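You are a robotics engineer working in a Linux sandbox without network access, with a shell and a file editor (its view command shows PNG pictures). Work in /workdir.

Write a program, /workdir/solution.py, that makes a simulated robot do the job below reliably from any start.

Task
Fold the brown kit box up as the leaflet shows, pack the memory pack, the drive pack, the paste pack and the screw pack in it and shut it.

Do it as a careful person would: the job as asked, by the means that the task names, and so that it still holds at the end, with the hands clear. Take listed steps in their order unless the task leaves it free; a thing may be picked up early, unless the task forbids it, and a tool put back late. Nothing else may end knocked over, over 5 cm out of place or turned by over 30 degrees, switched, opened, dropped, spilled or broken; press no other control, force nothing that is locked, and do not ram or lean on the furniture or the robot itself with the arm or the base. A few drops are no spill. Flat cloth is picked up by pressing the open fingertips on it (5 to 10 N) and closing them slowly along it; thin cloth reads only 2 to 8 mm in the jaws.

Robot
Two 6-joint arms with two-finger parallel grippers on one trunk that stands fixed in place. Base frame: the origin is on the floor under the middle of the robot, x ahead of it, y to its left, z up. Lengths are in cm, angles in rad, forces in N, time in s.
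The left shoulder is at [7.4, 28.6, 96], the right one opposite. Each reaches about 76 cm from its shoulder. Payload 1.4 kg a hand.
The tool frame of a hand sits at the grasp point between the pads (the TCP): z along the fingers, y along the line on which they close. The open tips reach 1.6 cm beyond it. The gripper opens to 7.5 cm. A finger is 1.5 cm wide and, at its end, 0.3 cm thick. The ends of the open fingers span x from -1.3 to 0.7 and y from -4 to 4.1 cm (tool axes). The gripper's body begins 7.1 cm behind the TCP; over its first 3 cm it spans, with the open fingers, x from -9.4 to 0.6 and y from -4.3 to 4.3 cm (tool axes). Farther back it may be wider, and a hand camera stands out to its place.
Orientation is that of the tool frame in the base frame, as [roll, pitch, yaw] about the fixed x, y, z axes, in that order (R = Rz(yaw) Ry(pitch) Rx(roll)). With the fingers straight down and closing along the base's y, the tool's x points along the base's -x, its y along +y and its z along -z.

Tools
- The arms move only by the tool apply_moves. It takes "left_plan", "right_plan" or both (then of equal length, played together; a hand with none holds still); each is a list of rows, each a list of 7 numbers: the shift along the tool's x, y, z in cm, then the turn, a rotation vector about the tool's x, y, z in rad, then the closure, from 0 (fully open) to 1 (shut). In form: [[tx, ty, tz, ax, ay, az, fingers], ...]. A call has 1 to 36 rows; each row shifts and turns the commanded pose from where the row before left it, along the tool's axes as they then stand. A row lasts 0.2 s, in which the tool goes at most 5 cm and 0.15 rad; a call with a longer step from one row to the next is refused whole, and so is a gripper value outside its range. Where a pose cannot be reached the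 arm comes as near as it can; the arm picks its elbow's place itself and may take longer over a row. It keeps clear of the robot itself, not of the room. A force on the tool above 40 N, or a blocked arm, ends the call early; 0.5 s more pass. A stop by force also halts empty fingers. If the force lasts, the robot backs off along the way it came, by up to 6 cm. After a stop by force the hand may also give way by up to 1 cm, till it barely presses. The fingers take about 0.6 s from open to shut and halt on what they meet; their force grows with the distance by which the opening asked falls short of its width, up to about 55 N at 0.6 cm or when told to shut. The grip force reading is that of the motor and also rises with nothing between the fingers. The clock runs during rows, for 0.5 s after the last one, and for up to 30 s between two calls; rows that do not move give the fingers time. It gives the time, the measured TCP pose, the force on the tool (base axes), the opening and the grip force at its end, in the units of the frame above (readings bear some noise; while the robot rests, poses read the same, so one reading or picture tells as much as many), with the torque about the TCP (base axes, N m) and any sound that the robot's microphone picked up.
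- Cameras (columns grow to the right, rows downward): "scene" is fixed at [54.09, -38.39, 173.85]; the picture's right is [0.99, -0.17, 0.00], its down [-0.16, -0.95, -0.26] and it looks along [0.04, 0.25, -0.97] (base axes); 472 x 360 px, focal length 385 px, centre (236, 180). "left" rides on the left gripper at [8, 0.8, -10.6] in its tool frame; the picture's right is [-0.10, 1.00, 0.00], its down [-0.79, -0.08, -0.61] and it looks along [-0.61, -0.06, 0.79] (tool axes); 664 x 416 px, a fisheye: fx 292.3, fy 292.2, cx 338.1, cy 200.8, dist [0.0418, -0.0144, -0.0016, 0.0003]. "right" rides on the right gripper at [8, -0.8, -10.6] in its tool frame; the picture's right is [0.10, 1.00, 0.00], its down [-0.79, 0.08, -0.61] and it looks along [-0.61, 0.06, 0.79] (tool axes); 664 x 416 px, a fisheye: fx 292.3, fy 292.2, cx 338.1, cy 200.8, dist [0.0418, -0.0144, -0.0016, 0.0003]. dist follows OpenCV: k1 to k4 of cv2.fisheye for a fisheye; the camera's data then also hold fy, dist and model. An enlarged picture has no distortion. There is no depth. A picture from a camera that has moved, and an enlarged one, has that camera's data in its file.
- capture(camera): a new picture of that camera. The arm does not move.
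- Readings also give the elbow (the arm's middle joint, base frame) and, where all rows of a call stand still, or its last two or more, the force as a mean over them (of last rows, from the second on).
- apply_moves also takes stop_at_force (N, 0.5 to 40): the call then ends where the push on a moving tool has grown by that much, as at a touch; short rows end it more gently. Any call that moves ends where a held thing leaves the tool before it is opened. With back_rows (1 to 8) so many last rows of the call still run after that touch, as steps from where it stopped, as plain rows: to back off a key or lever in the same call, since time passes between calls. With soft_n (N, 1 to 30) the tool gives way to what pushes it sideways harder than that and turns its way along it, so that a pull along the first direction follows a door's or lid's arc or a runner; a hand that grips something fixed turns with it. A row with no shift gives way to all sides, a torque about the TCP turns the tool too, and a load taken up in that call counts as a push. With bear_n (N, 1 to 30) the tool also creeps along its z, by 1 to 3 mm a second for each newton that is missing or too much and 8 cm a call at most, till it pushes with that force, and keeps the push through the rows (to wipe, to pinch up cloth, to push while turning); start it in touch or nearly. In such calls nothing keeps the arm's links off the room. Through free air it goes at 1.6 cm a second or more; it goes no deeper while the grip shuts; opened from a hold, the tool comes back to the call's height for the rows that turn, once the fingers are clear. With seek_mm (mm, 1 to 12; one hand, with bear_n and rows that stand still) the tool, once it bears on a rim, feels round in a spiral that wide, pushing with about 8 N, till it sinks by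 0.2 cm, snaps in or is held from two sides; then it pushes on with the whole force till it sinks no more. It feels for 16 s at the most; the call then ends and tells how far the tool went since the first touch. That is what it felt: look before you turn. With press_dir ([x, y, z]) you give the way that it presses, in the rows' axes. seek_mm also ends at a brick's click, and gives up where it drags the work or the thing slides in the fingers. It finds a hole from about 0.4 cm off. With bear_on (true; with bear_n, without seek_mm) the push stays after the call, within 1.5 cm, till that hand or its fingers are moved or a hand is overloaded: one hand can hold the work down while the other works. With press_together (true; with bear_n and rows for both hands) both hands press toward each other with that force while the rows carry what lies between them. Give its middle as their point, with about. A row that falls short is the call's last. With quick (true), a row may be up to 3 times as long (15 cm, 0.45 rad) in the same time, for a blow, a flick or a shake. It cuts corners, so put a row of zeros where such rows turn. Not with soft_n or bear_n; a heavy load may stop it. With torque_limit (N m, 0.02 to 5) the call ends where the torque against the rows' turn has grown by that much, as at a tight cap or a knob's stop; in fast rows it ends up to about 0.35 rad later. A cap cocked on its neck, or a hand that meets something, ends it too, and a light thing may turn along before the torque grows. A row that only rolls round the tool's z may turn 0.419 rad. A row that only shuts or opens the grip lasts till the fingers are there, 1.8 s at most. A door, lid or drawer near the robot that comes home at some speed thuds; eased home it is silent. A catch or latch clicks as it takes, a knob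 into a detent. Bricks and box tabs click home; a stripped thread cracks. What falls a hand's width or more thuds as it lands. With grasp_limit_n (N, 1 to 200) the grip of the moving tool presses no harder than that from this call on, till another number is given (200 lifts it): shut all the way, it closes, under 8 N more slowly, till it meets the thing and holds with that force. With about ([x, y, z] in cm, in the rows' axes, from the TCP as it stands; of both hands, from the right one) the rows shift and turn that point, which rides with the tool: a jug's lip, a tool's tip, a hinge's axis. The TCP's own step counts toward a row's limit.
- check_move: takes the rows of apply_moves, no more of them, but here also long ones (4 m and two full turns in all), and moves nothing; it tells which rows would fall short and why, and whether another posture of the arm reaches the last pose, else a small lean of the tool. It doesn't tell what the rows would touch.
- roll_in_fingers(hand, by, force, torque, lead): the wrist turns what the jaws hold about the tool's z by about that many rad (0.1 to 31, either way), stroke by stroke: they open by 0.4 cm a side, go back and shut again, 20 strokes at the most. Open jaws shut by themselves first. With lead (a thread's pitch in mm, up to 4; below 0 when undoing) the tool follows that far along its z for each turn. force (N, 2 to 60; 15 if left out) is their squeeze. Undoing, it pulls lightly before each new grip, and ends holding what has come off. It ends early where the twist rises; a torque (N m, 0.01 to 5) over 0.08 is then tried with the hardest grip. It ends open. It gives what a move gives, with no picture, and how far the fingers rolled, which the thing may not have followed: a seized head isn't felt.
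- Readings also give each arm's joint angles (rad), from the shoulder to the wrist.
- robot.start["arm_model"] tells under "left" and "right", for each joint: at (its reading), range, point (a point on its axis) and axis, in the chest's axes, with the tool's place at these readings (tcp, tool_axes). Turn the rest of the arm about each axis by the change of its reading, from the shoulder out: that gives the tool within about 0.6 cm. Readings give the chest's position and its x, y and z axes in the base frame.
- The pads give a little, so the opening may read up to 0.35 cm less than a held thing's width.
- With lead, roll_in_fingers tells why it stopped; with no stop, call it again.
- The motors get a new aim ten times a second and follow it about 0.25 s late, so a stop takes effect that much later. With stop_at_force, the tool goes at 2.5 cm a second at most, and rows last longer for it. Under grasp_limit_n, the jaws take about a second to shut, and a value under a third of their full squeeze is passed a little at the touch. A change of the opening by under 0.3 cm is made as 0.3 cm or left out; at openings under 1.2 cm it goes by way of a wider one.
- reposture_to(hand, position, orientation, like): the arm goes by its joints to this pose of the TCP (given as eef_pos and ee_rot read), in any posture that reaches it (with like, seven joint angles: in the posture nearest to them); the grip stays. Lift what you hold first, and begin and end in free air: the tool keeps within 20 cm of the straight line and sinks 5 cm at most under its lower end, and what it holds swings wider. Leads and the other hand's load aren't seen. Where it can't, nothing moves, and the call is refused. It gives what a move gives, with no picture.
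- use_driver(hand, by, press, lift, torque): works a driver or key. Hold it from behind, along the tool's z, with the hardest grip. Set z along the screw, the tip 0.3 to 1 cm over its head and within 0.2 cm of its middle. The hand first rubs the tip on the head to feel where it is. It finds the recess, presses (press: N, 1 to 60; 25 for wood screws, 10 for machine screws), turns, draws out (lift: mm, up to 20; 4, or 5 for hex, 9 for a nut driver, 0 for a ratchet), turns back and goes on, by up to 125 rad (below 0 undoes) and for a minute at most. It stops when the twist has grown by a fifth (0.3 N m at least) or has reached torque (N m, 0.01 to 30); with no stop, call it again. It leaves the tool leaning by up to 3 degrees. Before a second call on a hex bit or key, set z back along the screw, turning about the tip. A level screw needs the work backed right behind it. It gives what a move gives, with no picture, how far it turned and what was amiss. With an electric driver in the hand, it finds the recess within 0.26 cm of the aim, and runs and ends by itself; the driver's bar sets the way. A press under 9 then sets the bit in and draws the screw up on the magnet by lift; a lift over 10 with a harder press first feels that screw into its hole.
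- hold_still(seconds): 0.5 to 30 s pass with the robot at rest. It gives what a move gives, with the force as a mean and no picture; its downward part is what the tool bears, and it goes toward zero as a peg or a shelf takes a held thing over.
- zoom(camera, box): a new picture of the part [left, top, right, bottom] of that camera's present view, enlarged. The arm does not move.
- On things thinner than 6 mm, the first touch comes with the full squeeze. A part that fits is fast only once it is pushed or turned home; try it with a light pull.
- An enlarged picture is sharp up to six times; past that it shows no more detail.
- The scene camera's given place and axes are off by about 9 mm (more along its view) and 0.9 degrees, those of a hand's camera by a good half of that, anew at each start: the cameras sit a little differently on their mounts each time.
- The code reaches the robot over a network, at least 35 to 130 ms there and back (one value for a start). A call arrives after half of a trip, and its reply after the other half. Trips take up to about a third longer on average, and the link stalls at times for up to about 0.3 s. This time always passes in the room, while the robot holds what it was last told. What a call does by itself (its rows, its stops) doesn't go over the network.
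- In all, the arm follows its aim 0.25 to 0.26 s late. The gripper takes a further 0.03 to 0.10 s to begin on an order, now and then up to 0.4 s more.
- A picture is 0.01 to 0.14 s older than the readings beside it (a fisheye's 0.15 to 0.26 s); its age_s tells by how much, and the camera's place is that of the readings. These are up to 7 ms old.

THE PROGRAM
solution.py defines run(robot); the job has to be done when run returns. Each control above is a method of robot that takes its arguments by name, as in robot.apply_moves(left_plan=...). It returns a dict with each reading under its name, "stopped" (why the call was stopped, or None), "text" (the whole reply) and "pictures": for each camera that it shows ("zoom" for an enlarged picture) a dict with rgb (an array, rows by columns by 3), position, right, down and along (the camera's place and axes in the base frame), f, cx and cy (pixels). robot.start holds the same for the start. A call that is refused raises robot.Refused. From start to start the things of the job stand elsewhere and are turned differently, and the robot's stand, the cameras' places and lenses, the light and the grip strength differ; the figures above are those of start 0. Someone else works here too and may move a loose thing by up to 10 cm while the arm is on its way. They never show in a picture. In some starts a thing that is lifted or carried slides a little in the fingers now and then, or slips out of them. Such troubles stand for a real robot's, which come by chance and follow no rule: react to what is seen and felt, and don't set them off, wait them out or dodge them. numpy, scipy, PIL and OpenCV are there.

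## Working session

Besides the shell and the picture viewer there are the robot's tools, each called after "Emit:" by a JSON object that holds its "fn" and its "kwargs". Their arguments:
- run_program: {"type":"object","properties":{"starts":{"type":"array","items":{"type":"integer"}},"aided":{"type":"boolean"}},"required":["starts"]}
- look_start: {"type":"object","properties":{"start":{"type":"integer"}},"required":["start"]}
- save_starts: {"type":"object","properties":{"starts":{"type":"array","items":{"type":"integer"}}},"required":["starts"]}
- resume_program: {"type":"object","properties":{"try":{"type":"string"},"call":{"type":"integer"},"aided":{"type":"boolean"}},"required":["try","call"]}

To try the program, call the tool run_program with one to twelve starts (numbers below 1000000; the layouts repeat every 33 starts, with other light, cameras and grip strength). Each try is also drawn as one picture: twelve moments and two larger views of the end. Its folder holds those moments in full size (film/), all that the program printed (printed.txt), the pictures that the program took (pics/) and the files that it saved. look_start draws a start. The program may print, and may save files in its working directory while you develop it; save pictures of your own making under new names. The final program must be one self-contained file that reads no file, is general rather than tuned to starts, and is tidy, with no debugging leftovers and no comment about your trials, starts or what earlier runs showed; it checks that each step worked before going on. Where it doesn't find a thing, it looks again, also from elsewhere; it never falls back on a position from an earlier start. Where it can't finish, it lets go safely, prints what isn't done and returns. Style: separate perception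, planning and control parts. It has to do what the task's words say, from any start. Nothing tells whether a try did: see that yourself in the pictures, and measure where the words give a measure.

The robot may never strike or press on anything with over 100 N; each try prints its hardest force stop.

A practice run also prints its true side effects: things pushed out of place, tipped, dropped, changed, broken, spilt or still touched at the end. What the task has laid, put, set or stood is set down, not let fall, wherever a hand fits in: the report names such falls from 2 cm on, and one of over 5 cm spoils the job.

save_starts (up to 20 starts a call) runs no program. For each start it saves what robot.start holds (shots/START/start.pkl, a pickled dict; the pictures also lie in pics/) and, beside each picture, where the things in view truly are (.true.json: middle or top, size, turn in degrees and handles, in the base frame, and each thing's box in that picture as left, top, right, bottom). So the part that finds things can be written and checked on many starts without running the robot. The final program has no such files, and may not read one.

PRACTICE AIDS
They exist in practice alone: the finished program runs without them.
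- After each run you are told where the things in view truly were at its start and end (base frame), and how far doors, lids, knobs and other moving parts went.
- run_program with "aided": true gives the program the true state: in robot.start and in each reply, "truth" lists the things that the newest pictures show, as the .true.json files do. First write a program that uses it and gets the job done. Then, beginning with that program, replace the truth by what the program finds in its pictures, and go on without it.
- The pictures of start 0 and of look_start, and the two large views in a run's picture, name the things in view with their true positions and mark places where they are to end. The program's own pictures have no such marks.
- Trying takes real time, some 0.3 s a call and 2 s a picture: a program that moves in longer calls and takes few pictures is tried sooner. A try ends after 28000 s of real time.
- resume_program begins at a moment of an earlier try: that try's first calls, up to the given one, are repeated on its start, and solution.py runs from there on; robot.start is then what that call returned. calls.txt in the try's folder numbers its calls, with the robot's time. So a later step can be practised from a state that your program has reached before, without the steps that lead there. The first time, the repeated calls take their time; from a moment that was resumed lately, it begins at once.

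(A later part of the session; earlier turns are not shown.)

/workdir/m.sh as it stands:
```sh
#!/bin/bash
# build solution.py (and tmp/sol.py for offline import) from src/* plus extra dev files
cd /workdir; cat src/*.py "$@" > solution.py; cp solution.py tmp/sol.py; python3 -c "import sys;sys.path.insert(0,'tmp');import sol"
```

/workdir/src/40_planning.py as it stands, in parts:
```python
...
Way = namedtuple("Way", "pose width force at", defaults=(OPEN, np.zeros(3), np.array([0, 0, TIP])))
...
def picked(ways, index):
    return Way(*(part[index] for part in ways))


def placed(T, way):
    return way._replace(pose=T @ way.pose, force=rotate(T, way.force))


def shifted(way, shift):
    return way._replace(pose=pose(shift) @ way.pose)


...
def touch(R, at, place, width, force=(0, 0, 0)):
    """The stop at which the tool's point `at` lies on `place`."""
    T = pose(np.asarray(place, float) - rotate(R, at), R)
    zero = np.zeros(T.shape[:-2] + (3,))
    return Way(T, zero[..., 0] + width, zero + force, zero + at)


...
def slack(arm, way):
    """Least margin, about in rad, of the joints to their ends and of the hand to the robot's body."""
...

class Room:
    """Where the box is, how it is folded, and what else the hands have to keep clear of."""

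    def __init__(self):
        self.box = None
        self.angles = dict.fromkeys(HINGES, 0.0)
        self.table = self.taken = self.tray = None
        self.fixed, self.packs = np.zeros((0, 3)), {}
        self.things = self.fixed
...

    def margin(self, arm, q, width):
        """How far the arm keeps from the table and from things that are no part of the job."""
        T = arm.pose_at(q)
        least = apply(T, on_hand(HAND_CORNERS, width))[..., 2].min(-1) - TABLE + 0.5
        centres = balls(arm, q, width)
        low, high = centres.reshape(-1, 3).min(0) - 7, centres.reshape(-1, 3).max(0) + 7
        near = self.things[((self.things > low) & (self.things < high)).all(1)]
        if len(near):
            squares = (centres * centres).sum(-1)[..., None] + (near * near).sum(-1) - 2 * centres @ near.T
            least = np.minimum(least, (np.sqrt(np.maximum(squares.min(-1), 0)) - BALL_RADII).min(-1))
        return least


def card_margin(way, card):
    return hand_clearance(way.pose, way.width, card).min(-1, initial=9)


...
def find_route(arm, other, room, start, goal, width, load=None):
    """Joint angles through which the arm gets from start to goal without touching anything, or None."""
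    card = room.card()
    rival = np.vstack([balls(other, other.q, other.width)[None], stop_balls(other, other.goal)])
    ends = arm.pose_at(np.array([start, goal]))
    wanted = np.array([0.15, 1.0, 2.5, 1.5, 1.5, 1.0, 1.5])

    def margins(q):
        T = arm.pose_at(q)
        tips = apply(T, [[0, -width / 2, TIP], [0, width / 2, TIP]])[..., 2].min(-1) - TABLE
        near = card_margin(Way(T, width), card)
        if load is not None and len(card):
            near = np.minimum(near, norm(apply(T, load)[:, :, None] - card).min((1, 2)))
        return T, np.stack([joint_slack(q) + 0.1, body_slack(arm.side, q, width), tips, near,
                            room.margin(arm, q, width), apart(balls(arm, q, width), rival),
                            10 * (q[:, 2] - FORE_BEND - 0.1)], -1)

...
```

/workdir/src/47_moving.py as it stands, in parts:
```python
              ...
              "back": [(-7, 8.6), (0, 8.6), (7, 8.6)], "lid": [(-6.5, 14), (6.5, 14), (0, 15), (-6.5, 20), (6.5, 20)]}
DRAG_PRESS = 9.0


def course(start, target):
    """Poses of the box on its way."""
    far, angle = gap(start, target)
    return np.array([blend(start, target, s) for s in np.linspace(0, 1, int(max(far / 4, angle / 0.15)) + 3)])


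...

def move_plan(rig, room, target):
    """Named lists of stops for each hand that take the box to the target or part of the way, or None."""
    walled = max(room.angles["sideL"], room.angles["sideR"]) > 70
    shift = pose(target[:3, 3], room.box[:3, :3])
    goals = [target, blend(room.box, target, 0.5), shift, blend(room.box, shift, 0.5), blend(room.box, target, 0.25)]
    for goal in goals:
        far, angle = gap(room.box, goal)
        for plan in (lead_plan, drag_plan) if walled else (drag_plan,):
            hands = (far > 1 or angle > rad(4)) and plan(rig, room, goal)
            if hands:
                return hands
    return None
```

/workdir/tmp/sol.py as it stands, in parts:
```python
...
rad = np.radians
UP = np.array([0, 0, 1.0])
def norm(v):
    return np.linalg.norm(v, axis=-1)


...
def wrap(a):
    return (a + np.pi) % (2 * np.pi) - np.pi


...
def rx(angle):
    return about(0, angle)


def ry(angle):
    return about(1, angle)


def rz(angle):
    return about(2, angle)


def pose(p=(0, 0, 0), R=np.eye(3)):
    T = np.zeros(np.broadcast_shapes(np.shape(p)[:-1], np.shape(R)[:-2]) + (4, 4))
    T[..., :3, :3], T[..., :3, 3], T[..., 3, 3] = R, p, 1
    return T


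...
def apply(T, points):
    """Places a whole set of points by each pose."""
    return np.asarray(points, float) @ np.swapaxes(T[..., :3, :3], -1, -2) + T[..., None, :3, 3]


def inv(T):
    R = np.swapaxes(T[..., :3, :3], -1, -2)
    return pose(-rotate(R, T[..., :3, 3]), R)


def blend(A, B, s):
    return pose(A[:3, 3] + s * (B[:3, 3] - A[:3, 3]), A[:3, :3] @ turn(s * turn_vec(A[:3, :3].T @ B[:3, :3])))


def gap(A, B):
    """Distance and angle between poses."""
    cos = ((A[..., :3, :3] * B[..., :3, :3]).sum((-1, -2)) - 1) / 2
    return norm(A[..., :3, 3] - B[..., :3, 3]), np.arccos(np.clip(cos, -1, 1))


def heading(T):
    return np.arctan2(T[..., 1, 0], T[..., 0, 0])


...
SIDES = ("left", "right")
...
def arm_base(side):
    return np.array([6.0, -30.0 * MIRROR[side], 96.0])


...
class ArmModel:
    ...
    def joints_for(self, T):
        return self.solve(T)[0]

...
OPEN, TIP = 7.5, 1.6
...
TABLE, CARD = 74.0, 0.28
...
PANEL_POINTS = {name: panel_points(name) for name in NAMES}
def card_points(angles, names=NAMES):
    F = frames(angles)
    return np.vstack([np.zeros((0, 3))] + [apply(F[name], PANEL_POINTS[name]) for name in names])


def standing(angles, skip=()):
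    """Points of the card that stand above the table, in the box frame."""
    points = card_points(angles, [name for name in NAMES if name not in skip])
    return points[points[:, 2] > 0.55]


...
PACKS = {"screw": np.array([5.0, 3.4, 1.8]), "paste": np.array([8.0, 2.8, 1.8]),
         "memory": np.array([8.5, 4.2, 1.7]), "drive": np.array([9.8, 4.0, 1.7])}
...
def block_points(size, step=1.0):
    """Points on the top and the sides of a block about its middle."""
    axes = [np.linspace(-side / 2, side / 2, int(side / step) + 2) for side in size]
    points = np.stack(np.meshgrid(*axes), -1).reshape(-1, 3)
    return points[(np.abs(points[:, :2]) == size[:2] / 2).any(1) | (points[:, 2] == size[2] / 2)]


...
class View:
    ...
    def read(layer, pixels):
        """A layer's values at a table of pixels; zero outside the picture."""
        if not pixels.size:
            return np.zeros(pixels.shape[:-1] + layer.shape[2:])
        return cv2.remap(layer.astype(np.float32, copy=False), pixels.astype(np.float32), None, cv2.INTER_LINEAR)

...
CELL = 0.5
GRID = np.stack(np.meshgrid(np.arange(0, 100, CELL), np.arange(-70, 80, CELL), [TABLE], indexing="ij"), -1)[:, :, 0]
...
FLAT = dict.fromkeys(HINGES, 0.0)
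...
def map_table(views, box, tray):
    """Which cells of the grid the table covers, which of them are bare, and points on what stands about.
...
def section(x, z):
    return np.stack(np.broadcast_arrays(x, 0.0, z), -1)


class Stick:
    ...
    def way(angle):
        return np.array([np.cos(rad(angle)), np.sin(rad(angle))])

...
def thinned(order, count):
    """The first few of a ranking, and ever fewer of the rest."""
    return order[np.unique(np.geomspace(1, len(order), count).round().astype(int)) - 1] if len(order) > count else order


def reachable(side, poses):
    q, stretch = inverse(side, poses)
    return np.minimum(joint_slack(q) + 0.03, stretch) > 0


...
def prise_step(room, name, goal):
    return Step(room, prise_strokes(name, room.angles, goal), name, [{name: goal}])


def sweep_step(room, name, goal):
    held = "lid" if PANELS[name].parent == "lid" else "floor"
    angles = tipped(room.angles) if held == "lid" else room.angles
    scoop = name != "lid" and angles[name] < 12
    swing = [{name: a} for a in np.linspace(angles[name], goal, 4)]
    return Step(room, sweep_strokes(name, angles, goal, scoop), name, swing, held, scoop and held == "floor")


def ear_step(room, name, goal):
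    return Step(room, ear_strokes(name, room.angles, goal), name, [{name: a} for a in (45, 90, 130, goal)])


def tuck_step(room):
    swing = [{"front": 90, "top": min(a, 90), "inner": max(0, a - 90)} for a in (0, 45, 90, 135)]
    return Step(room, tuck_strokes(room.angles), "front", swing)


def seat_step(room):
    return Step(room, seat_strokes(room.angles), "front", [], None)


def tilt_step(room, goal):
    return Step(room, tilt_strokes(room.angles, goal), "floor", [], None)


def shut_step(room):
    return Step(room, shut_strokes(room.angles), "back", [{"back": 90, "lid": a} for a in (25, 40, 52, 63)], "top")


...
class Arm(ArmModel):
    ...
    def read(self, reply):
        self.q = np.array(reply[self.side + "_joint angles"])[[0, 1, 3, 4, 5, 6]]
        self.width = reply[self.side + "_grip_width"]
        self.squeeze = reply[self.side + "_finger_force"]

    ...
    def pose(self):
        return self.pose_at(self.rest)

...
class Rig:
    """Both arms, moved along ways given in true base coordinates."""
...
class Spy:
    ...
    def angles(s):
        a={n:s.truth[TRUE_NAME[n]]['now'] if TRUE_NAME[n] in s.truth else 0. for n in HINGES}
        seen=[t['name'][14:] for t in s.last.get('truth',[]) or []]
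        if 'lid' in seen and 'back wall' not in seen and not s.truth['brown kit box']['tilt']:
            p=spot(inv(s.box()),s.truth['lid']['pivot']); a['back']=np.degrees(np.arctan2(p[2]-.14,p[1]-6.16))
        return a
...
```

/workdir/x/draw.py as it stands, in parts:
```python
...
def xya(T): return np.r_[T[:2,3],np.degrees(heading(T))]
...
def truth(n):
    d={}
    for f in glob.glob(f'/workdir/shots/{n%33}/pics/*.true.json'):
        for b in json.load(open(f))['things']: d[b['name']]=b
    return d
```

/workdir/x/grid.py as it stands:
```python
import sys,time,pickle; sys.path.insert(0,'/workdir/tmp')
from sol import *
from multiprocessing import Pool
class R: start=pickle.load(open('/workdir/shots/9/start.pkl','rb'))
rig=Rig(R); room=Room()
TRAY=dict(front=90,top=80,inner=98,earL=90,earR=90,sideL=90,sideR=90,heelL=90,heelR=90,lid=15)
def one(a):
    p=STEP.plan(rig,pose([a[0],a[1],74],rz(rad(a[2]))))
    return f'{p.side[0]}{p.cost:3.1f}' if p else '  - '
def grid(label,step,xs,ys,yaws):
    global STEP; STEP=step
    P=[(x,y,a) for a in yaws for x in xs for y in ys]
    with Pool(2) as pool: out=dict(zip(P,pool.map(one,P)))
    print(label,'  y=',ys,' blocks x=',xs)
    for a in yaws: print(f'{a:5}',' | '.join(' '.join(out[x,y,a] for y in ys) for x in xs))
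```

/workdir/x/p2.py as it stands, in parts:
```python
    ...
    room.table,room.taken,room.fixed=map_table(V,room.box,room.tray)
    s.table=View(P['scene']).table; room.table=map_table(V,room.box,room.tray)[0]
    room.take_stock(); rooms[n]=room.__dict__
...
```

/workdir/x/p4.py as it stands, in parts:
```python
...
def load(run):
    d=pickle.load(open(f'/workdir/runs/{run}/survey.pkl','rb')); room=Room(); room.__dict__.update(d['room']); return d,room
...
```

View /workdir/tmp/s.png

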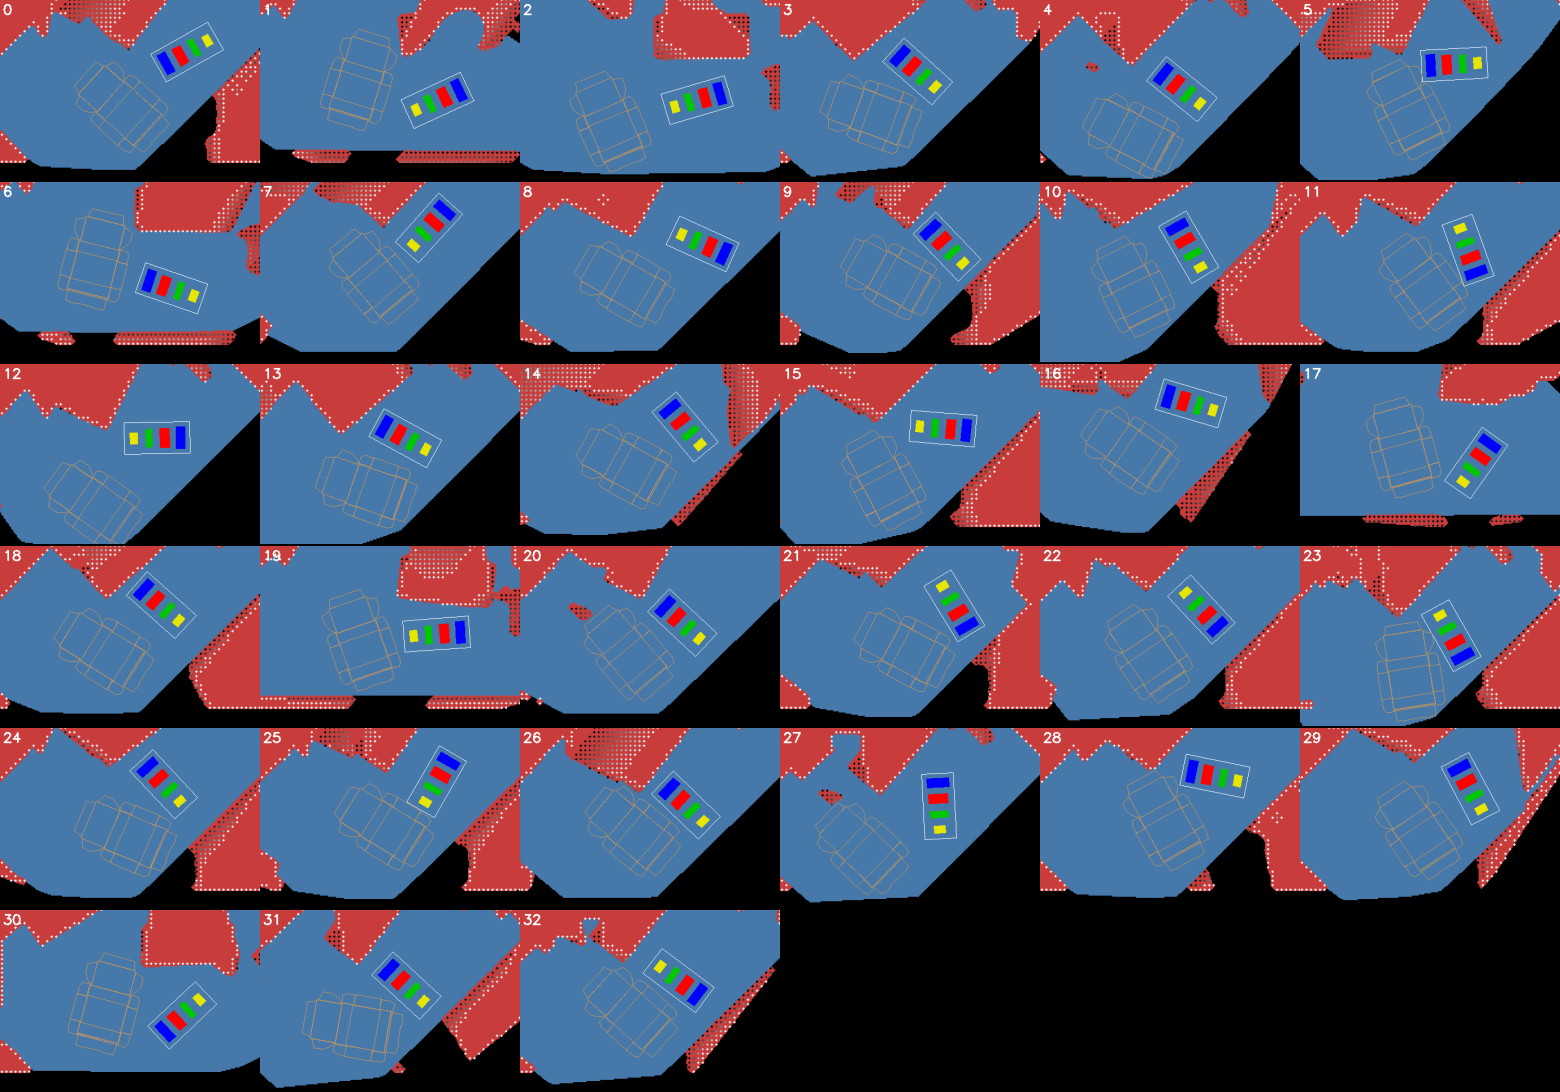

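```bash
cd /workdir; python3 - <<'EOF'
p='x/p2.py'; s=open(p).read()
s=s.replace("room.table=map_table(V,room.box,room.tray)[0]","room.table,t2,f2=map_table(V,room.box,room.tray); room.taken&=t2; c=np.int32((room.fixed[:,:2]-GRID[0,0,:2])/CELL); room.fixed=room.fixed[room.taken[c[:,0],c[:,1]]]")
open(p,'w').write(s)
EOF
cat > x/g2.py <<'EOF'
from grid import *
import grid as G
def steps():
    a=room.angles
    yield 'prise',prise_step(room,'lid',47); a.update(lid=9)
    yield 'lid',sweep_step(room,'lid',66); a.update(lid=16)
    for s in 'LR': yield 'scoop'+s,sweep_step(room,'side'+s,88)
    a.update(sideL=38,sideR=38)
    for s in 'LR': yield 'over'+s,sweep_step(room,'side'+s,149)
    a.update(sideL=86,sideR=86,earL=-12,earR=-12)
    for n in('earL','earR','heelL','heelR'): yield n,ear_step(room,n,145 if n[0]=='e' else 150)
    a.update(earL=85,earR=85,heelL=90,heelR=90)
    yield 'front',sweep_step(room,'front',88); a.update(front=47)
    yield 'tuck',tuck_step(room); a.update(TRAY)
    yield 'seat',seat_step(room)
    for s in 'LR': yield 'wing'+s,sweep_step(room,'wing'+s,162)
    a.update(wingL=94,wingR=94)
    yield 'flap',sweep_step(room,'flap',112); a.update(flap=64)
    yield 'tilt',tilt_step(room,65); a.update(back=30)
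    yield 'shut',shut_step(room)
if __name__=='__main__':
    xs,ys,yaws=range(26,47,4),range(-6,25,6),range(-110,26,15); res={}
    for name,step in steps():
        G.STEP=step; P=[(x,y,a) for a in yaws for x in xs for y in ys]; t=time.time()
        with Pool(2) as pool: res[name]=dict(zip(P,pool.map(one,P,4)))
        print(name,round(time.time()-t),flush=True); pickle.dump(res,open('/workdir/tmp/grid.pkl','wb'))
EOF
cd x; OPENBLAS_NUM_THREADS=1 timeout 200 python3 p2.py; OPENBLAS_NUM_THREADS=1 timeout 1500 python3 g2.py > ../tmp/g2.log 2>&1 &
sleep 400; cat ../tmp/g2.log
```

```text
prise 11
lid 19
scoopL 21
scoopR 25
overL 51
overR 57
earL 41
earR 53
heelL 45
heelR 56
```

```bash
cd /workdir; sleep 150; cat tmp/g2.log | tail -8 | tr '\n' ' '; cat > x/g3.py <<'EOF'
import pickle,sys
res=pickle.load(open('/workdir/tmp/grid.pkl','rb'))
xs,ys,yaws=range(26,47,4),range(-6,25,6),range(-110,26,15)
names=list(res)
def c(s):
    if s.strip()=='-': return '.'
    v=int(min(9,float(s[1:])))
    return str(v)
for k in range(0,len(names),3):
    print('     '+''.join(f'{n:46}' for n in names[k:k+3]))
    for a in yaws:
        print(f'{a:4} '+'     '.join(' '.join(''.join(c(res[n][x,y,a]) for y in ys) for x in xs) for n in names[k:k+3]))
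EOF
python3 x/g3.py
```

```text
front 16 tuck 4 seat 1 wingL 5 wingR 5 flap 7 tilt 1 shut 3      prise                                         lid                                           scoopL                                        
-110 232232 123322 233... 44.... ...... ......     111111 111112 11122. ...... ...... ......     111111 111111 111111 111111 111112 111112
 -95 .42122 232221 34.... ...... ...... ......     11122. 22.... ...... ...... ...... ......     111111 111111 111111 111111 111111 111111
 -80 224211 332211 .43222 ..4... ...... ......     111111 21112. ...... ...... ...... ......     111111 111111 111111 111111 111111 11111.
 -65 22.321 221211 3.2221 ..3322 ...34. ......     111111 111111 11112. 2122.. ...... ......     ...... 111112 111111 111111 11111. 1111..
 -50 121111 112111 231111 323222 332333 .444.4     111111 111111 111111 111112 11112. 1122..     ...... ...... 222112 11111. 1111.. 111...
 -35 111111 111111 111111 311112 232222 232233     111111 111111 111111 111111 111111 111112     ...... ...... ...... 2333.. 1111.. 111...
 -20 111111 111111 111111 111111 111112 211122     111111 111111 111111 111111 111111 111111     ...... ...... ...... ...... 22.3.. 112...
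  -5 111111 111111 111111 111111 111111 111112     111111 111111 111111 111111 111111 111111     ...... ...... ...... ...... ...... 223...
  10 .22222 111111 111111 111111 111111 311111     111111 111111 111111 111111 111111 111111     ...... ...... ...... ...... ...... 222222
  25 ...... .33333 .11122 111111 211111 211111     .....2 111111 111111 111111 111111 111111     ...... ...... ...... ...... 222222 111111
     scoopR                                        overL                                         overR                                         
-110 333333 111111 111111 111111 111111 111111     111111 111111 111111 111111 111111 111111     111111 111111 111111 111111 111111 111111
 -95 111111 111111 111111 111111 111111 111111     111111 111111 111111 111111 111111 111111     111111 111111 111111 111111 111111 111111
 -80 111111 111111 111111 111111 111111 111111     111111 111111 111111 111111 111111 111111     111111 111111 111111 111111 111111 111111
 -65 111111 111111 111111 111111 111111 111111     111111 111111 111111 111111 111111 111111     111111 111111 111111 111111 111111 111111
 -50 111111 111111 111111 111111 111111 111122     111111 111111 111111 111111 111111 111111     111111 111111 111111 111111 111111 111111
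 -35 111111 111111 111112 111122 222222 2222..     ...... 111111 111111 111111 111111 111111     111111 111111 111111 111111 111111 111111
 -20 221112 111122 22222. 2223.. ...... ......     ...... 222... 111111 111111 111111 111111     111111 111111 111111 111111 111112 11112.
  -5 22223. 222... ...... ...... ...... ......     ...... ...... 221111 211111 111111 111111     111112 111111 111111 111111 221121 2.2222
  10 22223. 2222.. ...... ...... ...... ......     ...... ...... 111222 111111 111111 111111     111111 111111 111111 111111 111111 .32111
  25 2112.. 11111. 11122. 2222.. 33.... ......     ...... 212233 111111 111111 111111 111111     111111 111111 111111 111111 111111 111111
     earL                                          earR                                          heelL                                         
-110 ...... 557743 533333 433333 333333 333334     ...... ...... ...... .66545 433333 333333     344344 333333 433223 443323 644444 .66657
 -95 ...... ...778 555444 344334 344334 333344     ...... ...... 765555 444333 443333 333333     333333 332222 332222 332222 443333 644444
 -80 ...... ...... 7.7.8. 3.4455 43545. 33345.     ...... ...... 475554 443333 333333 333333     333333 232223 322222 322222 333222 433333
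 -65 ...... ...... ...... 577.5. 44457. 344466     ...... 755555 333433 333333 333333 333333     333332 222222 222222 322222 322222 332223
 -50 ...... ...... ...... 8..... 44557. 444444     465556 333333 233333 233333 223333 223333     433333 222222 222222 222222 222222 332222
 -35 ...... ...... ...... 77777. 444555 334344     333444 223333 222333 222233 222223 222223     643333 322222 222222 222222 222222 222222
 -20 ...... ...... ...... 466766 355445 333333     233333 222222 222222 222223 222333 333333     ...... 433332 222222 222222 222222 222222
  -5 ...... ...... 55666. 333666 223333 332333     323333 222233 223333 333333 333333 333334     ...... 7.7777 444333 333322 332222 332222
  10 ...... 67666. 434444 222223 222222 222223     333333 333333 333333 333334 333346 44456.     ...... ...... 666556 533333 333332 333322
  25 6..... 333333 222222 222223 222233 222233     444333 333344 333347 334557 55567. 566...     ...... ...... ..7677 555553 344333 343333
     heelR                                         front                                         tuck                                          
-110 333333 232233 222333 222334 223345 33344.     ...... ...... ...... ...... ...... 112222     ...... ...... ...... ...... ...... ......
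 -95 333334 223334 223333 233333 33345. 44477.     ...... ...... ...... ...... ...... ......     ...... ...... ...... ...... ...... ......
 -80 333346 333345 233444 334453 344664 477877     ...... ...... ...... ...... ...... .22222     ...... ...... ...... ...... ...... ......
 -65 54444. 333443 334433 344543 466655 67.666     ...... ...... ...... ...... ...... 111111     ...... ...... ...... ...... ..3... 212...
 -50 444444 443333 445432 466643 666555 ..6666     ...... ...... ...... ...... 111111 111111     ...... ...... ...... ...... 1111.. 1112..
 -35 444433 443332 443333 665553 876555 ..6655     ...... ...... 2222.2 111111 111111 111111     ...... ...... ...... .1112. 1111.. 1112..
 -20 333322 333322 443333 444333 444355 766666     ...... 111111 111111 111111 111111 111111     ...... ...... ...11. 11111. 1111.. 1112..
  -5 333332 322222 333223 333333 444443 444445     111111 111111 111111 111111 111111 111111     ...... 22222. 11111. 11112. 11113. 1112..
  10 333333 323222 322222 222223 333233 323334     111111 111111 111111 111111 111111 111111     ...... .1122. 111113 11112. 11112. 11123.
  25 333333 333222 222222 332222 332222 332233     111111 111111 111111 111111 111111 111111     ...... ...... 111223 111123 11123. 11223.
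     seat                                          wingL                                         wingR                                         
-110 112111 000000 000000 000000 000000 000000     111111 111122 222222 222222 222223 .333..     111111 111111 111111 111111 222222 222222
 -95 ...... 000000 000000 000000 000000 000000     111111 111112 211112 212223 22222. 2222..     111111 111111 111121 111222 222222 22222.
 -80 ..2222 000000 000000 000000 000000 000000     111112 111112 111122 21112. 2222.. 2223..     111111 111111 112112 222223 22223. 2223..
 -65 121111 000000 000000 000000 000000 000000     111112 11112. 11112. 1112.. 112... 22....     111122 111222 22222. 2222.. 223... ......
 -50 111111 000000 000000 000000 000000 000000     11112. 11122. 1112.. 1123.. 122... 22....     22222. 22223. 222... 2..... ...... ......
 -35 000000 000000 000000 000000 000000 000000     ...... 2222.. 1122.. 112... 122... 22....     222... 22.... ...... ...... ...... ......
 -20 000000 000000 000000 000000 000000 000000     ...... ...... ...... 2222.. 222... 22....     23.... ...... ...... ...... ...... ......
  -5 000000 000000 000000 000000 000000 000000     ...... ...... ...... ...... ...... ..3...     ...... ...... ...... ...... ...... ......
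  10 000000 000000 000000 000000 000000 000000     ...... ...... ...... ...... ...... ......     ...... 334... 2..... ...... ...... ......
  25 000000 000000 000000 000000 000000 000000     ...... ...... ...... ...... ...... ......     .44... 3333.. 2223.. 222... 222... 22....
     flap                                          tilt                                          shut                                          
-110 44344. ...... ...... ...... ...... ......     ...... ...... ....11 222... ...... ......     ...... ...... 2233.. 2234.. 33.... ......
 -95 ...... ...... ...... ...... ...... ......     ...... ...... ...2.. ...... ...... ......     ...... ...... 2333.2 343333 ...... ......
 -80 ...... ...... ...... ...... ...... ......     ...... ...... .....2 ..1122 ...... ......     ...... ...... 332233 .32221 ...323 ......
 -65 3335.. 44.... ...... ...... ...... ......     ...... ...... ....11 222222 .1111. ......     ...... ...... 22222. 222222 332222 ..4443
 -50 3334.. 3334.. 334... 34.... ...... ......     2...22 .11111 ..1111 222222 111111 111111     ...... ...... 3333.. 211122 222222 332233
 -35 2223.. 2324.. 333... 334... 34.... 4.....     .11111 .11111 ..1111 121111 111111 111111     ...... ...... 4..... 21122. 222222 222223
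 -20 2223.. 2223.. 223... 223... 234... 34....     .11121 ..1111 221111 111111 111211 111111     ...... ...... ..3... 322233 3222.. 3333..
  -5 2223.. 2223.. 2223.. 223... 223... 223...     .11112 ..1111 111111 111111 .11111 .11111     ...... ...... ...... ..44.. ..4..2 ....2.
  10 3334.. 2234.. 2223.. 2223.. 2223.. 2233..     111111 ..1111 11.111 111111 1.1111 1.1111     ...... ...... ...... .....2 ...... .....2
  25 ...... ...... .333.. 3233.. 2223.. 2223..     111111 1.1111 ...111 11..11 111111 11.111     ...... ...... ...... ...... ...... ......
```

```bash
cd /workdir; df -h . | tail -1; python3 - <<'EOF'
p='src/40_planning.py'; s=open(p).read()
old=s[s.index('class Room:'):s.index('    def margin(self, arm, q, width):')]
new='''def distance_from(mask):
    return CELL * (ndimage.distance_transform_edt(~mask) - ndimage.distance_transform_edt(mask))


def on_grid(layer, points):
    cells = (points[..., :2] - GRID[0, 0, :2]) / CELL
    return ndimage.map_coordinates(layer, np.moveaxis(cells, -1, 0), order=1, mode="nearest")


class Room:
    """Where the box is, how it is or may be folded, and what else the hands have to keep clear of."""

    def __init__(self):
        self.box, self.angles, self.maybe = None, dict(FLAT), []
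        self.table = self.taken = self.tray = self.free = self.inland = None
        self.packs, self.packed = {}, {}
        self.things = self.fixed = np.zeros((0, 3))

    def take_stock(self, skip=()):
        """Gathers everything but the box and what is in it."""
        blocks = [(self.tray @ pose(TRAY[2] / 2 * UP), TRAY)] + [(T, PACKS[name]) for name, T in self.packs.items() if name not in skip]
        rim = block_points(TRAY, 1.2)
        self.things = np.vstack([self.fixed, apply(blocks[0][0], rim[(np.abs(rim[:, :2]) == TRAY[:2] / 2).any(1)])]
                                + [apply(T, block_points(size, 1.4)) for T, size in blocks[1:]])
        covered = np.any([(np.abs(apply(inv(T), GRID)[..., :2]) < size[:2] / 2).all(-1) for T, size in blocks], 0)
        self.free, self.inland = distance_from(self.taken | covered), distance_from(~self.table)

    def footing(self, boxes):
        """How far the box at each pose keeps from other things, and its floor from the table's edge."""
        return np.minimum(on_grid(self.free, apply(boxes, card_points(self.angles)[::3])).min(-1),
                          on_grid(self.inland, apply(boxes, PANEL_POINTS["floor"][::4])).min(-1) - 0.5)

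    def card(self):
        if self.box is None:
            return np.zeros((0, 3))
        return apply(self.box, np.vstack([standing(angles) for angles in [self.angles, *self.maybe]]))

'''
s=s.replace(old,new)
s=s.replace('''        if load is not None and len(card):
            near = np.minimum(near, norm(apply(T, load)[:, :, None] - card).min((1, 2)))
''','''        if load is not None:
            tips = np.minimum(tips, apply(T, load)[..., 2].min(-1) - TABLE)
            near = np.minimum(near, around.query(apply(T, load))[0].min(-1))
''')
s=s.replace('''    card = room.card()
    rival =''','''    card = room.card()
    around = load is not None and cKDTree(np.vstack([card, room.things]))
    rival =''')
open(p,'w').write(s)

p='src/47_moving.py'; s=open(p).read()
s=s[:s.index('def move_plan(')]+'''def remoteness(A, B):
    far, angle = gap(A, B)
    return far + 15 * angle


def move_plan(rig, room, target):
    """The pose that the box can reach on its way to the target, and named lists of stops for each hand; or None."""
    def clear(start, goal):
        return room.footing(course(start, goal, 1.5)).min() > min(0.4, room.footing(room.box) - 0.3)

    shift, spin = pose(target[:3, 3], room.box[:3, :3]), pose(room.box[:3, 3], target[:3, :3])
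    aside = [pose([x, y, 0]) @ room.box for x, y in itertools.product((-8, -4, 0, 4, 8), repeat=2)]
    detours = STATIONS[room.footing(STATIONS) > 1.5]
    detours = detours[thinned(np.argsort(remoteness(detours, target) + 0.7 * remoteness(detours, room.box)), 40)]
    goals = [target, blend(room.box, target, 0.6), shift, spin, blend(room.box, target, 0.35), blend(room.box, shift, 0.5),
             *sorted(aside, key=lambda T: remoteness(T, target))[:12], *detours]
    walled = max(room.angles["sideL"], room.angles["sideR"]) > 70
    for direct, goal in itertools.product((True, False), goals):
        if remoteness(room.box, goal) > (0 if goal is target else 3) and clear(room.box, goal) and clear(goal, target) == direct:
            for plan in (lead_plan, drag_plan) if walled else (drag_plan,):
                hands = plan(rig, room, goal)
                if hands:
                    return goal, hands
    return None


def find_station(rig, room, rate, usual, good):
    """A pose near the usual one at which a step costs little even if the box ends a little off it; and that cost."""
    boxes = STATIONS[room.footing(STATIONS) > 1.0]
    ranks = remoteness(boxes, usual) + 0.2 * remoteness(boxes, room.box) + 3 * np.maximum(0, 2.5 - room.footing(boxes))
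    best, untried = (np.inf, None), np.ones(len(boxes), bool)
    for count in range(250):
        if best[0] <= good or count > 45 and best[1] is not None or not untried.any():
            break
        box = boxes[np.where(untried, ranks, np.inf).argmin()]
        cost = rate(box)
        untried &= remoteness(boxes, box) > (2.5 if cost < good + 1.5 else 4.5)
        if cost < best[0] - 0.1:
            nearby = [rate(pose([x, y, 0]) @ box @ pose(R=rz(a))) for x, y, a in STRAYS]
            best = min(best, (np.minimum(nearby, cost + 2).mean(), box), key=lambda option: option[0])
    return best
'''
s=s.replace('''DRAG_PRESS = 9.0
''','''DRAG_PRESS = 9.0
STATIONS = np.array([pose([x, y, TABLE], rz(rad(yaw))) for x in range(26, 49, 2) for y in range(-4, 29, 2) for yaw in range(-112, 36, 7)])
STRAYS = [(0.7, 0.7, 0.03), (-0.7, 0.7, -0.03), (0.7, -0.7, -0.03), (-0.7, -0.7, 0.03)]
''')
s=s.replace('''def course(start, target):
    """Poses of the box on its way."""
    far, angle = gap(start, target)
    return np.array([blend(start, target, s) for s in np.linspace(0, 1, int(max(far / 4, angle / 0.15)) + 3)])''','''def course(start, target, step=4.0):
    """Poses of the box on its way."""
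    far, angle = gap(start, target)
    shares = np.linspace(0, 1, int(max(far, 27 * angle) / step) + 3)
    return pose(start[:3, 3] + np.outer(shares, target[:3, 3] - start[:3, 3]),
                rz(heading(start) + shares * wrap(heading(target) - heading(start))))''')
open(p,'w').write(s)
EOF
cat > src/48_packing.py <<'EOF'


# ======================================================================== planning: the packs

# Where each pack's middle goes in the box and how it is turned, in the order of packing. They keep clear of wings and flap.
LAYOUT = {"screw": (2.85, -2.1, 90), "paste": (6.4, 0.2, 90), "drive": (-1.3, 3.2, 0), "memory": (-3.55, -1.6, 0)}
GRIP_DEPTH, PACK_SQUEEZE = 1.05, 10
Carry = namedtuple("Carry", "cost side grip target")
Carry.__doc__ = "A hand, its stop in the pack's frame, and the pose at which it sets the pack down."


def berth(name):
    u, v, yaw = LAYOUT[name]
    return pose([u, v, CARD + PACKS[name][2] / 2], rz(rad(yaw)))


def pack_grips(name):
    """Costs and stops of grips across a pack, in its own frame."""
    length, width, height = PACKS[name]
    along, face, tilt, lean = np.array(list(itertools.product(
        np.linspace(-1, 1, 7) * (length / 2 - 1.0), (0, np.pi), rad(np.arange(-48, 49, 8)), rad([0, -5, 5])))).T
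    R = rx(lean) @ ry(tilt) @ rz(face) @ rx(np.pi)
    tips = section(along + 0.5 * np.sin(-tilt), height / 2 - GRIP_DEPTH)
    return 0.25 * np.abs(along) + (tilt / 0.6) ** 2 + 5 * np.abs(lean), touch(R, [0, 0, TIP], tips, width + 0.5)


def grip_costs(room, arm, grips, poses, lift):
    """What it costs the arm to come down with each grip to a pack at each pose; infinite where it cannot."""
    ways = placed(poses[:, None], grips)
    ways = Way(ways.pose, *(np.broadcast_to(part, ways.pose.shape[:2] + np.shape(part)[np.ndim(part) - rank:])
                            for part, rank in zip(ways[1:], (0, 1, 1))))
    cost, found = np.full(ways.width.shape, np.inf), np.nonzero(reachable(arm.side, ways.pose))
    ways = picked(ways, found)
    least = np.minimum(slack(arm, ways), slack(arm, shifted(ways, lift * UP)))
    good = least > 0.05
    if good.any():
        good[good] = room.margin(arm, arm.joints_for(ways.pose[good]), ways.width[good] + 1) > 0.1
    cost[found] = np.where(good, 4 * np.maximum(0, 0.25 - least), np.inf)
    return cost


class Packing:
    """The ways of getting one pack from where it lies to its berth."""

    def __init__(self, rig, room, name):
        self.rig, self.room, self.name = rig, room, name
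        self.cost, self.grips = pack_grips(name)
        self.berths = berth(name) @ pose(R=rz(np.array([0, np.pi])))
        others = [apply(T, block_points(PACKS[other], 0.5)) for other, T in room.packed.items() if other != name]
        inside_box = np.vstack([standing(room.angles)] + others)
        room_left = np.array([card_margin(placed(T, self.grips), inside_box) for T in self.berths])
        self.in_box = self.cost + np.where(room_left > -0.12, 3 * np.maximum(0, 0.25 - room_left), np.inf)
        room.take_stock(skip=[name])
        self.picks = self.picks_at(room.packs[name][None])

    def picks_at(self, poses):
        """For each arm, the costs of its grips on the pack at these poses; the box is not to be touched."""
        card, costs = self.room.card(), {}
        for side in SIDES:
            cost = grip_costs(self.room, self.rig[side], self.grips, poses, 2.5)
            for k, T in enumerate(poses):
                able = np.flatnonzero(np.isfinite(cost[k]))
                near = card[norm(card - T[:3, 3]) < 25][::2]
                cost[k, able[card_margin(placed(T, picked(self.grips, able)), near) < 0.5]] = np.inf
            costs[side] = cost
        return costs

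    def drops(self, box):
        return {side: self.in_box + grip_costs(self.room, self.rig[side], self.grips, box @ self.berths, 6.5) for side in SIDES}

    def direct(self, box):
        """The best carry straight into the box at this pose; its cost is infinite if there is none."""
        options = []
        for side, drops in self.drops(box).items():
            total = drops + self.picks[side]
            way_round, i = np.unravel_index(total.argmin(), total.shape)
            options.append(Carry(total.min(), side, picked(self.grips, i), box @ self.berths[way_round]))
        return min(options, key=lambda option: option.cost)

    def relay(self, box):
        """The best carry to a free place on the table from which the pack can go straight into the box, or None."""
        room, source = self.room, self.room.packs[self.name]
        places = GRID[44:130:6, 60:220:6].reshape(-1, 3)
        reach = norm(PACKS[self.name][:2]) / 2
        room_left = np.min([on_grid(room.free, places), on_grid(room.inland, places),
                            cKDTree(apply(box, card_points(room.angles))[:, :2]).query(places[:, :2])[0] - 1], 0) - reach
        places = places[room_left > 1.5]
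        places = places[np.argsort(norm(places - box[:3, 3]) + 0.5 * norm(places - source[:3, 3]))]
        drops, best = self.drops(box), None
        for place in places[thinned(np.arange(len(places)), 30)]:
            poses = pose(place + PACKS[self.name][2] / 2 * UP, rz(rad(np.arange(0, 360, 20))))
            there = self.picks_at(poses)
            onward = np.min([(there[side] + drops[side].min(0)).min(1) for side in SIDES], 0)
            for side in SIDES:
                total = there[side] + self.picks[side] + self.cost + onward[:, None]
                k, i = np.unravel_index(total.argmin(), total.shape)
                if total.min() < (best.cost - 0.3 if best else np.inf):
                    best = Carry(total.min(), side, picked(self.grips, i), poses[k])
        return best
EOF
cat > x/f1.py <<'EOF'
from draw import *
from multiprocessing import Pool
class R: start=pickle.load(open('/workdir/shots/9/start.pkl','rb'))
ROOMS=pickle.load(open('/workdir/tmp/rooms.pkl','rb'))
WALLED=dict(FLAT,front=90,top=80,inner=98,earL=90,earR=90,sideL=90,sideR=90,heelL=90,heelR=90,lid=15)
def get_room(n):
    room=Room(); room.__dict__.update({k:v for k,v in ROOMS[n].items()}); room.maybe=[]; room.packed={}; room.packs=dict(room.packs); room.angles=dict(FLAT); room.take_stock(); return room
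def one(n):
    rig=Rig(R); room=get_room(n); room.angles=dict(WALLED,wingL=94,wingR=94,flap=64,back=30); out=f'{n:2} '
    room.box=pose([39,6,74],rz(rad(-42))); out+=f'foot {room.footing(room.box):4.1f} '; t=time.time()
    for name in LAYOUT:
        p=Packing(rig,room,name); c=p.direct(room.box)
        out+=f'| {name[0]} pick {min(v.min() for v in p.picks.values()):.1f} '
        if np.isfinite(c.cost): out+=f'{c.side[0]}{c.cost:.1f} '
        else:
            c=p.relay(room.box); out+=f'relay {c and (c.side[0],round(float(c.cost),1),xya(c.target).round().tolist())} '
        room.packed[name]=berth(name); del room.packs[name]
    return out+f' {time.time()-t:.0f}s'
if __name__=='__main__':
    with Pool(2) as pool:
        for o in pool.imap(one,range(33)): print(o,flush=True)
EOF
./m.sh; cd x;  OPENBLAS_NUM_THREADS=1 timeout 560 python3 f1.py
```

```text
/dev/vda        252G  2.1G   80G   3% /
 0 foot 11.6 | s pick 0.1 r3.7 | p pick 0.0 r3.9 | d pick 0.0 r1.8 | m pick 0.0 r2.7  4s
 1 foot -5.3 | s pick 0.0 l0.6 | p pick 0.0 r1.2 | d pick 0.0 r0.7 | m pick 0.0 r1.0  4s
 2 foot -5.3 | s pick 0.0 l0.2 | p pick 0.0 r1.2 | d pick 0.0 r0.7 | m pick 0.0 r1.0  4s
 3 foot -0.9 | s pick 0.0 r0.6 | p pick 0.0 l1.8 | d pick 0.0 l1.8 | m pick 0.4 relay ('l', 2.6, [28.0, 20.0, 60.0])  21s
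 4 foot -5.5 | s pick 0.0 r0.1 | p pick 0.0 l1.6 | d pick inf relay None | m pick 0.1 l2.5  23s
 5 foot -0.8 | s pick 0.0 r0.9 | p pick 0.0 r3.4 | d pick 0.4 l1.6 | m pick 0.2 relay ('l', 3.2, [28.0, 20.0, -100.0])  22s
 6 foot -5.5 | s pick 0.0 r0.2 | p pick 0.0 r1.2 | d pick 0.0 l1.9 | m pick 0.0 r1.0  4s
 7 foot  9.6 | s pick 0.0 r1.9 | p pick 0.0 relay ('r', 3.0, [34.0, -7.0, -140.0]) | d pick inf relay None | m pick 0.4 relay ('r', 4.4, [49.0, -10.0, -80.0])  49s
 8 foot  8.4 | s pick 0.4 relay ('r', 3.1, [49.0, -7.0, -80.0]) | p pick 0.0 relay ('r', 2.4, [34.0, -7.0, -140.0]) | d pick 0.0 r1.0 | m pick 0.0 r1.9  47s
 9 foot  6.7 | s pick 0.0 r0.2 | p pick 0.0 relay ('r', 2.0, [28.0, 20.0, 60.0]) | d pick 0.5 relay ('l', 3.3, [28.0, 20.0, -80.0]) | m pick 0.5 relay ('l', 3.7, [28.0, 20.0, -80.0])  43s
10 foot  1.1 | s pick 0.0 r0.6 | p pick 0.1 relay ('l', 2.3, [28.0, 20.0, -100.0]) | d pick 0.6 relay ('l', 4.1, [28.0, 20.0, -80.0]) | m pick 0.3 relay ('l', 3.4, [28.0, 20.0, -80.0])  49s
11 foot  3.8 | s pick inf relay None | p pick 0.6 relay ('l', 4.6, [34.0, -7.0, 120.0]) | d pick 0.0 r0.7 | m pick 0.3 relay ('r', 2.3, [28.0, 20.0, 140.0])  57s
12 foot -2.4 | s pick inf relay None | p pick 0.0 l2.9 | d pick 0.0 r1.1 | m pick 0.0 r1.7  33s
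13 foot -1.3 | s pick 0.0 r0.3 | p pick 0.0 l2.4 | d pick inf relay None | m pick 0.0 l2.3  24s
14 foot  8.4 | s pick 0.0 r0.3 | p pick 0.3 relay ('r', 2.0, [34.0, -7.0, 160.0]) | d pick 0.6 relay ('l', 4.1, [28.0, 20.0, -80.0]) | m pick 0.8 relay ('l', 4.3, [28.0, 20.0, -100.0])  50s
15 foot  2.8 | s pick 0.3 l1.7 | p pick 0.0 relay ('r', 2.3, [34.0, -7.0, -140.0]) | d pick 0.0 r1.3 | m pick 0.0 r2.3  27s
16 foot  2.1 | s pick 0.2 relay ('r', 2.7, [49.0, -7.0, 100.0]) | p pick inf relay None | d pick 0.8 relay ('l', 3.7, [31.0, 23.0, -80.0]) | m pick inf relay None  54s
17 foot -2.9 | s pick 0.0 r0.1 | p pick 0.0 l1.2 | d pick 0.0 r0.9 | m pick 0.0 r1.1  4s
18 foot  9.8 | s pick 0.0 r0.7 | p pick 0.2 relay ('r', 2.2, [34.0, -7.0, 160.0]) | d pick 0.3 relay ('l', 3.4, [28.0, 20.0, -80.0]) | m pick 0.7 relay ('l', 4.2, [28.0, 20.0, -100.0])  55s
19 foot -1.9 | s pick 0.0 r0.3 | p pick 0.0 r1.3 | d pick 0.0 r0.7 | m pick 0.0 r1.1  4s
20 foot  4.9 | s pick 0.0 r0.1 | p pick 0.0 r1.9 | d pick inf relay None | m pick 0.0 relay ('l', 2.6, [28.0, 20.0, -100.0])  36s
21 foot 10.6 | s pick inf relay None | p pick inf relay None | d pick 0.0 r0.7 | m pick 0.5 relay ('r', 3.0, [28.0, 20.0, -120.0])  49s
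22 foot  8.1 | s pick 0.7 relay ('l', 3.6, [34.0, -7.0, 140.0]) | p pick 0.6 relay ('l', 4.0, [34.0, -7.0, -160.0]) | d pick 0.0 r0.8 | m pick 0.3 relay ('r', 2.8, [28.0, 20.0, -120.0])  65s
23 foot -5.6 | s pick inf relay None | p pick 0.0 l2.8 | d pick 0.0 l0.5 | m pick 0.0 r1.0  26s
24 foot 10.9 | s pick 0.0 r0.8 | p pick 0.5 relay ('r', 3.3, [34.0, -7.0, 120.0]) | d pick inf relay None | m pick 0.8 relay ('l', 4.7, [43.0, -13.0, 0.0])  44s
25 foot  8.2 | s pick 0.0 r0.8 | p pick 0.0 r3.1 | d pick inf relay None | m pick 0.3 relay ('r', 4.0, [43.0, -13.0, 140.0])  27s
26 foot  3.9 | s pick 0.0 r0.1 | p pick 0.0 r1.8 | d pick 0.3 relay ('l', 2.3, [28.0, 20.0, -100.0]) | m pick 0.2 relay ('l', 2.8, [28.0, 20.0, -100.0])  35s
27 foot -3.4 | s pick 0.0 l0.9 | p pick 0.0 r1.3 | d pick inf relay None | m pick 0.3 relay ('r', 2.4, [46.0, -19.0, 100.0])  35s
28 foot 11.6 | s pick 0.0 r1.3 | p pick 0.0 relay ('r', 2.5, [34.0, -7.0, 40.0]) | d pick 0.6 relay ('l', 4.0, [31.0, 23.0, -80.0]) | m pick 0.0 relay ('r', 3.8, [52.0, -7.0, 100.0])  53s
29 foot  8.1 | s pick 0.0 r0.2 | p pick 0.5 relay ('l', 3.8, [34.0, -7.0, -40.0]) | d pick inf relay None | m pick inf relay None  46s
30 foot -1.0 | s pick 0.0 r0.1 | p pick 0.0 r1.2 | d pick 0.0 l0.0 | m pick 0.0 r1.0  4s
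31 foot  0.2 | s pick 0.0 r0.1 | p pick 0.0 l1.9 | d pick inf relay None | m pick 0.0 l2.3  22s
32 foot  5.3 | s pick inf relay None | p pick 0.3 relay ('l', 2.6, [34.0, -7.0, 40.0]) | d pick 0.0 r0.7 | m pick 0.0 r2.0  51s
```

```bash
cd /workdir/x; cat > f2.py <<'EOF'
from f1 import *
T=truth(9)
for k,v in T.items():
    if not k.startswith('brown kit box '): print(k,{a:b for a,b in v.items() if a not in('name','box')})
for n in (7,11,16,20,21,24,25,29,32,10,14):
    room=get_room(n); o=f'{n:2} '
    for k,P in room.packs.items():
        o+=f'| {k[0]} '
        for s in SIDES:
            d=P[:3,3]-arm_base(s); o+=f'{s[0]}{norm(d[:2]):.0f}/{np.degrees(wrap(2*(heading(P)-np.arctan2(d[1],d[0])))/2):3.0f} '
    print(o)
EOF
OPENBLAS_NUM_THREADS=1 timeout 100 python3 f2.py; grep -l -i "tray" ../runs/*/printed.txt | head -3
```

```text
brown kit box {'centre': [45.8, 12.2, 74.1], 'size': [18.3, 12.3, 0.3], 'yaw': -29.0, 'tilt': 0, 'foot_top_z': [74.0, 74.3]}
memory pack {'centre': [63.8, -6.5, 75.2], 'size': [8.5, 4.2, 1.7], 'yaw': -46.0, 'tilt': 0, 'foot_top_z': [74.4, 76.1]}
drive pack {'centre': [68.8, -1.6, 75.2], 'size': [9.8, 4.0, 1.7], 'yaw': -46.0, 'tilt': 0, 'foot_top_z': [74.4, 76.1]}
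paste pack {'centre': [58.7, -11.3, 75.3], 'size': [8.0, 2.8, 1.8], 'yaw': -46.0, 'tilt': 0, 'foot_top_z': [74.4, 76.2]}
screw pack {'centre': [53.8, -15.9, 75.3], 'size': [5.0, 3.4, 1.8], 'yaw': -46.0, 'tilt': 0, 'foot_top_z': [74.4, 76.2]}
 7 | s l65/ 78 r62/ 22 | p l71/ 79 r65/ 28 | m l78/ 80 r69/ 33 | d l85/ 81 r73/ 37 
11 | s l73/-40 r68/ 89 | p l69/-36 r61/ 89 | m l65/-31 r54/ 89 | d l61/-26 r47/ 89 
16 | s l76/ 16 r66/-33 | p l74/ 11 r70/-38 | m l73/  6 r74/-42 | d l73/  0 r79/-46 
20 | s l62/  3 r46/-63 | p l62/ -3 r52/-66 | m l63/-10 r58/-69 | d l64/-16 r65/-71 
21 | s l76/-30 r70/-78 | p l73/-25 r64/-77 | m l70/-20 r57/-75 | d l68/-14 r50/-73 
24 | s l68/ -6 r54/-64 | p l69/-12 r60/-67 | m l71/-17 r66/-69 | d l73/-23 r73/-71 
25 | s l64/-83 r56/ 37 | p l70/-84 r60/ 42 | m l77/-85 r65/ 47 | d l84/-85 r70/ 50 
29 | s l66/-19 r50/-79 | p l68/-24 r57/-80 | m l71/-29 r64/-82 | d l75/-34 r71/-82 
32 | s l65/-12 r67/-66 | p l64/ -6 r61/-64 | m l63/ -0 r55/-61 | d l64/  6 r49/-57 
10 | s l59/-22 r52/-87 | p l61/-28 r59/-88 | m l65/-33 r66/-88 | d l69/-38 r73/-88 
14 | s l66/ -7 r51/-68 | p l67/-13 r57/-70 | m l69/-19 r63/-72 | d l71/-24 r70/-74 
```

```bash
cd /workdir/x; cat > f2.py <<'EOF'
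from f1 import *
seen={}
for n in range(33):
    for k,v in truth(n).items():
        if not k.startswith('brown kit box') and 'pack' not in k: seen.setdefault(k,[]).append((n,{a:b for a,b in v.items() if a not in('name',)}))
for k,v in seen.items(): print(k,[n for n,_ in v],v[0][1])
EOF
OPENBLAS_NUM_THREADS=1 timeout 100 python3 f2.py; cd ..; ls runs/062_start9/pics | head -50 | tr '\n' ' '
```

```text
goods tray [1, 6, 23, 31] {'centre': [45.4, -13.4, 74.6], 'size': [14.0, 29.0, 1.2], 'yaw': -155.0, 'tilt': 0, 'foot_top_z': [74.0, 75.2], 'box': [117, 94, 291, 248]}
yellow cloth [2, 19, 30] {'centre': [49.3, -48.7, 75.8], 'corners': [[57.3, -40.6, 74.3], [37.7, -49.9, 75.6], [37.8, -50.2, 74.2], [59.6, -48.1, 74.9]], 'top_z': 79.3, 'own_corners': [[37.8, -50.2, 74.2], [48.0, -48.2, 74.1], [54.5, -40.9, 74.6], [45.5, -53.9, 74.2]], 'lies_open': 0.22, 'box': [30, 162, 99, 255]}
000_left.json 000_left.png 000_right.json 000_right.png 000_scene.json 000_scene.png 005_scene.json 005_scene.png 006_zoom.json 006_zoom.png 010_left.json 010_left.png 014_left.json 014_left.png 017_left.json 017_left.png 021_left.json 021_left.png 025_left.json 025_left.png 029_left.json 029_left.png 032_left.json 032_left.png 036_left.json 036_left.png 042_right.json 042_right.png 046_right.json 046_right.png 049_right.json 049_right.png 053_right.json 053_right.png 057_right.json 057_right.png 061_right.json 061_right.png 064_right.json 064_right.png 068_right.json 068_right.png 069_zoom.json 069_zoom.png 
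```

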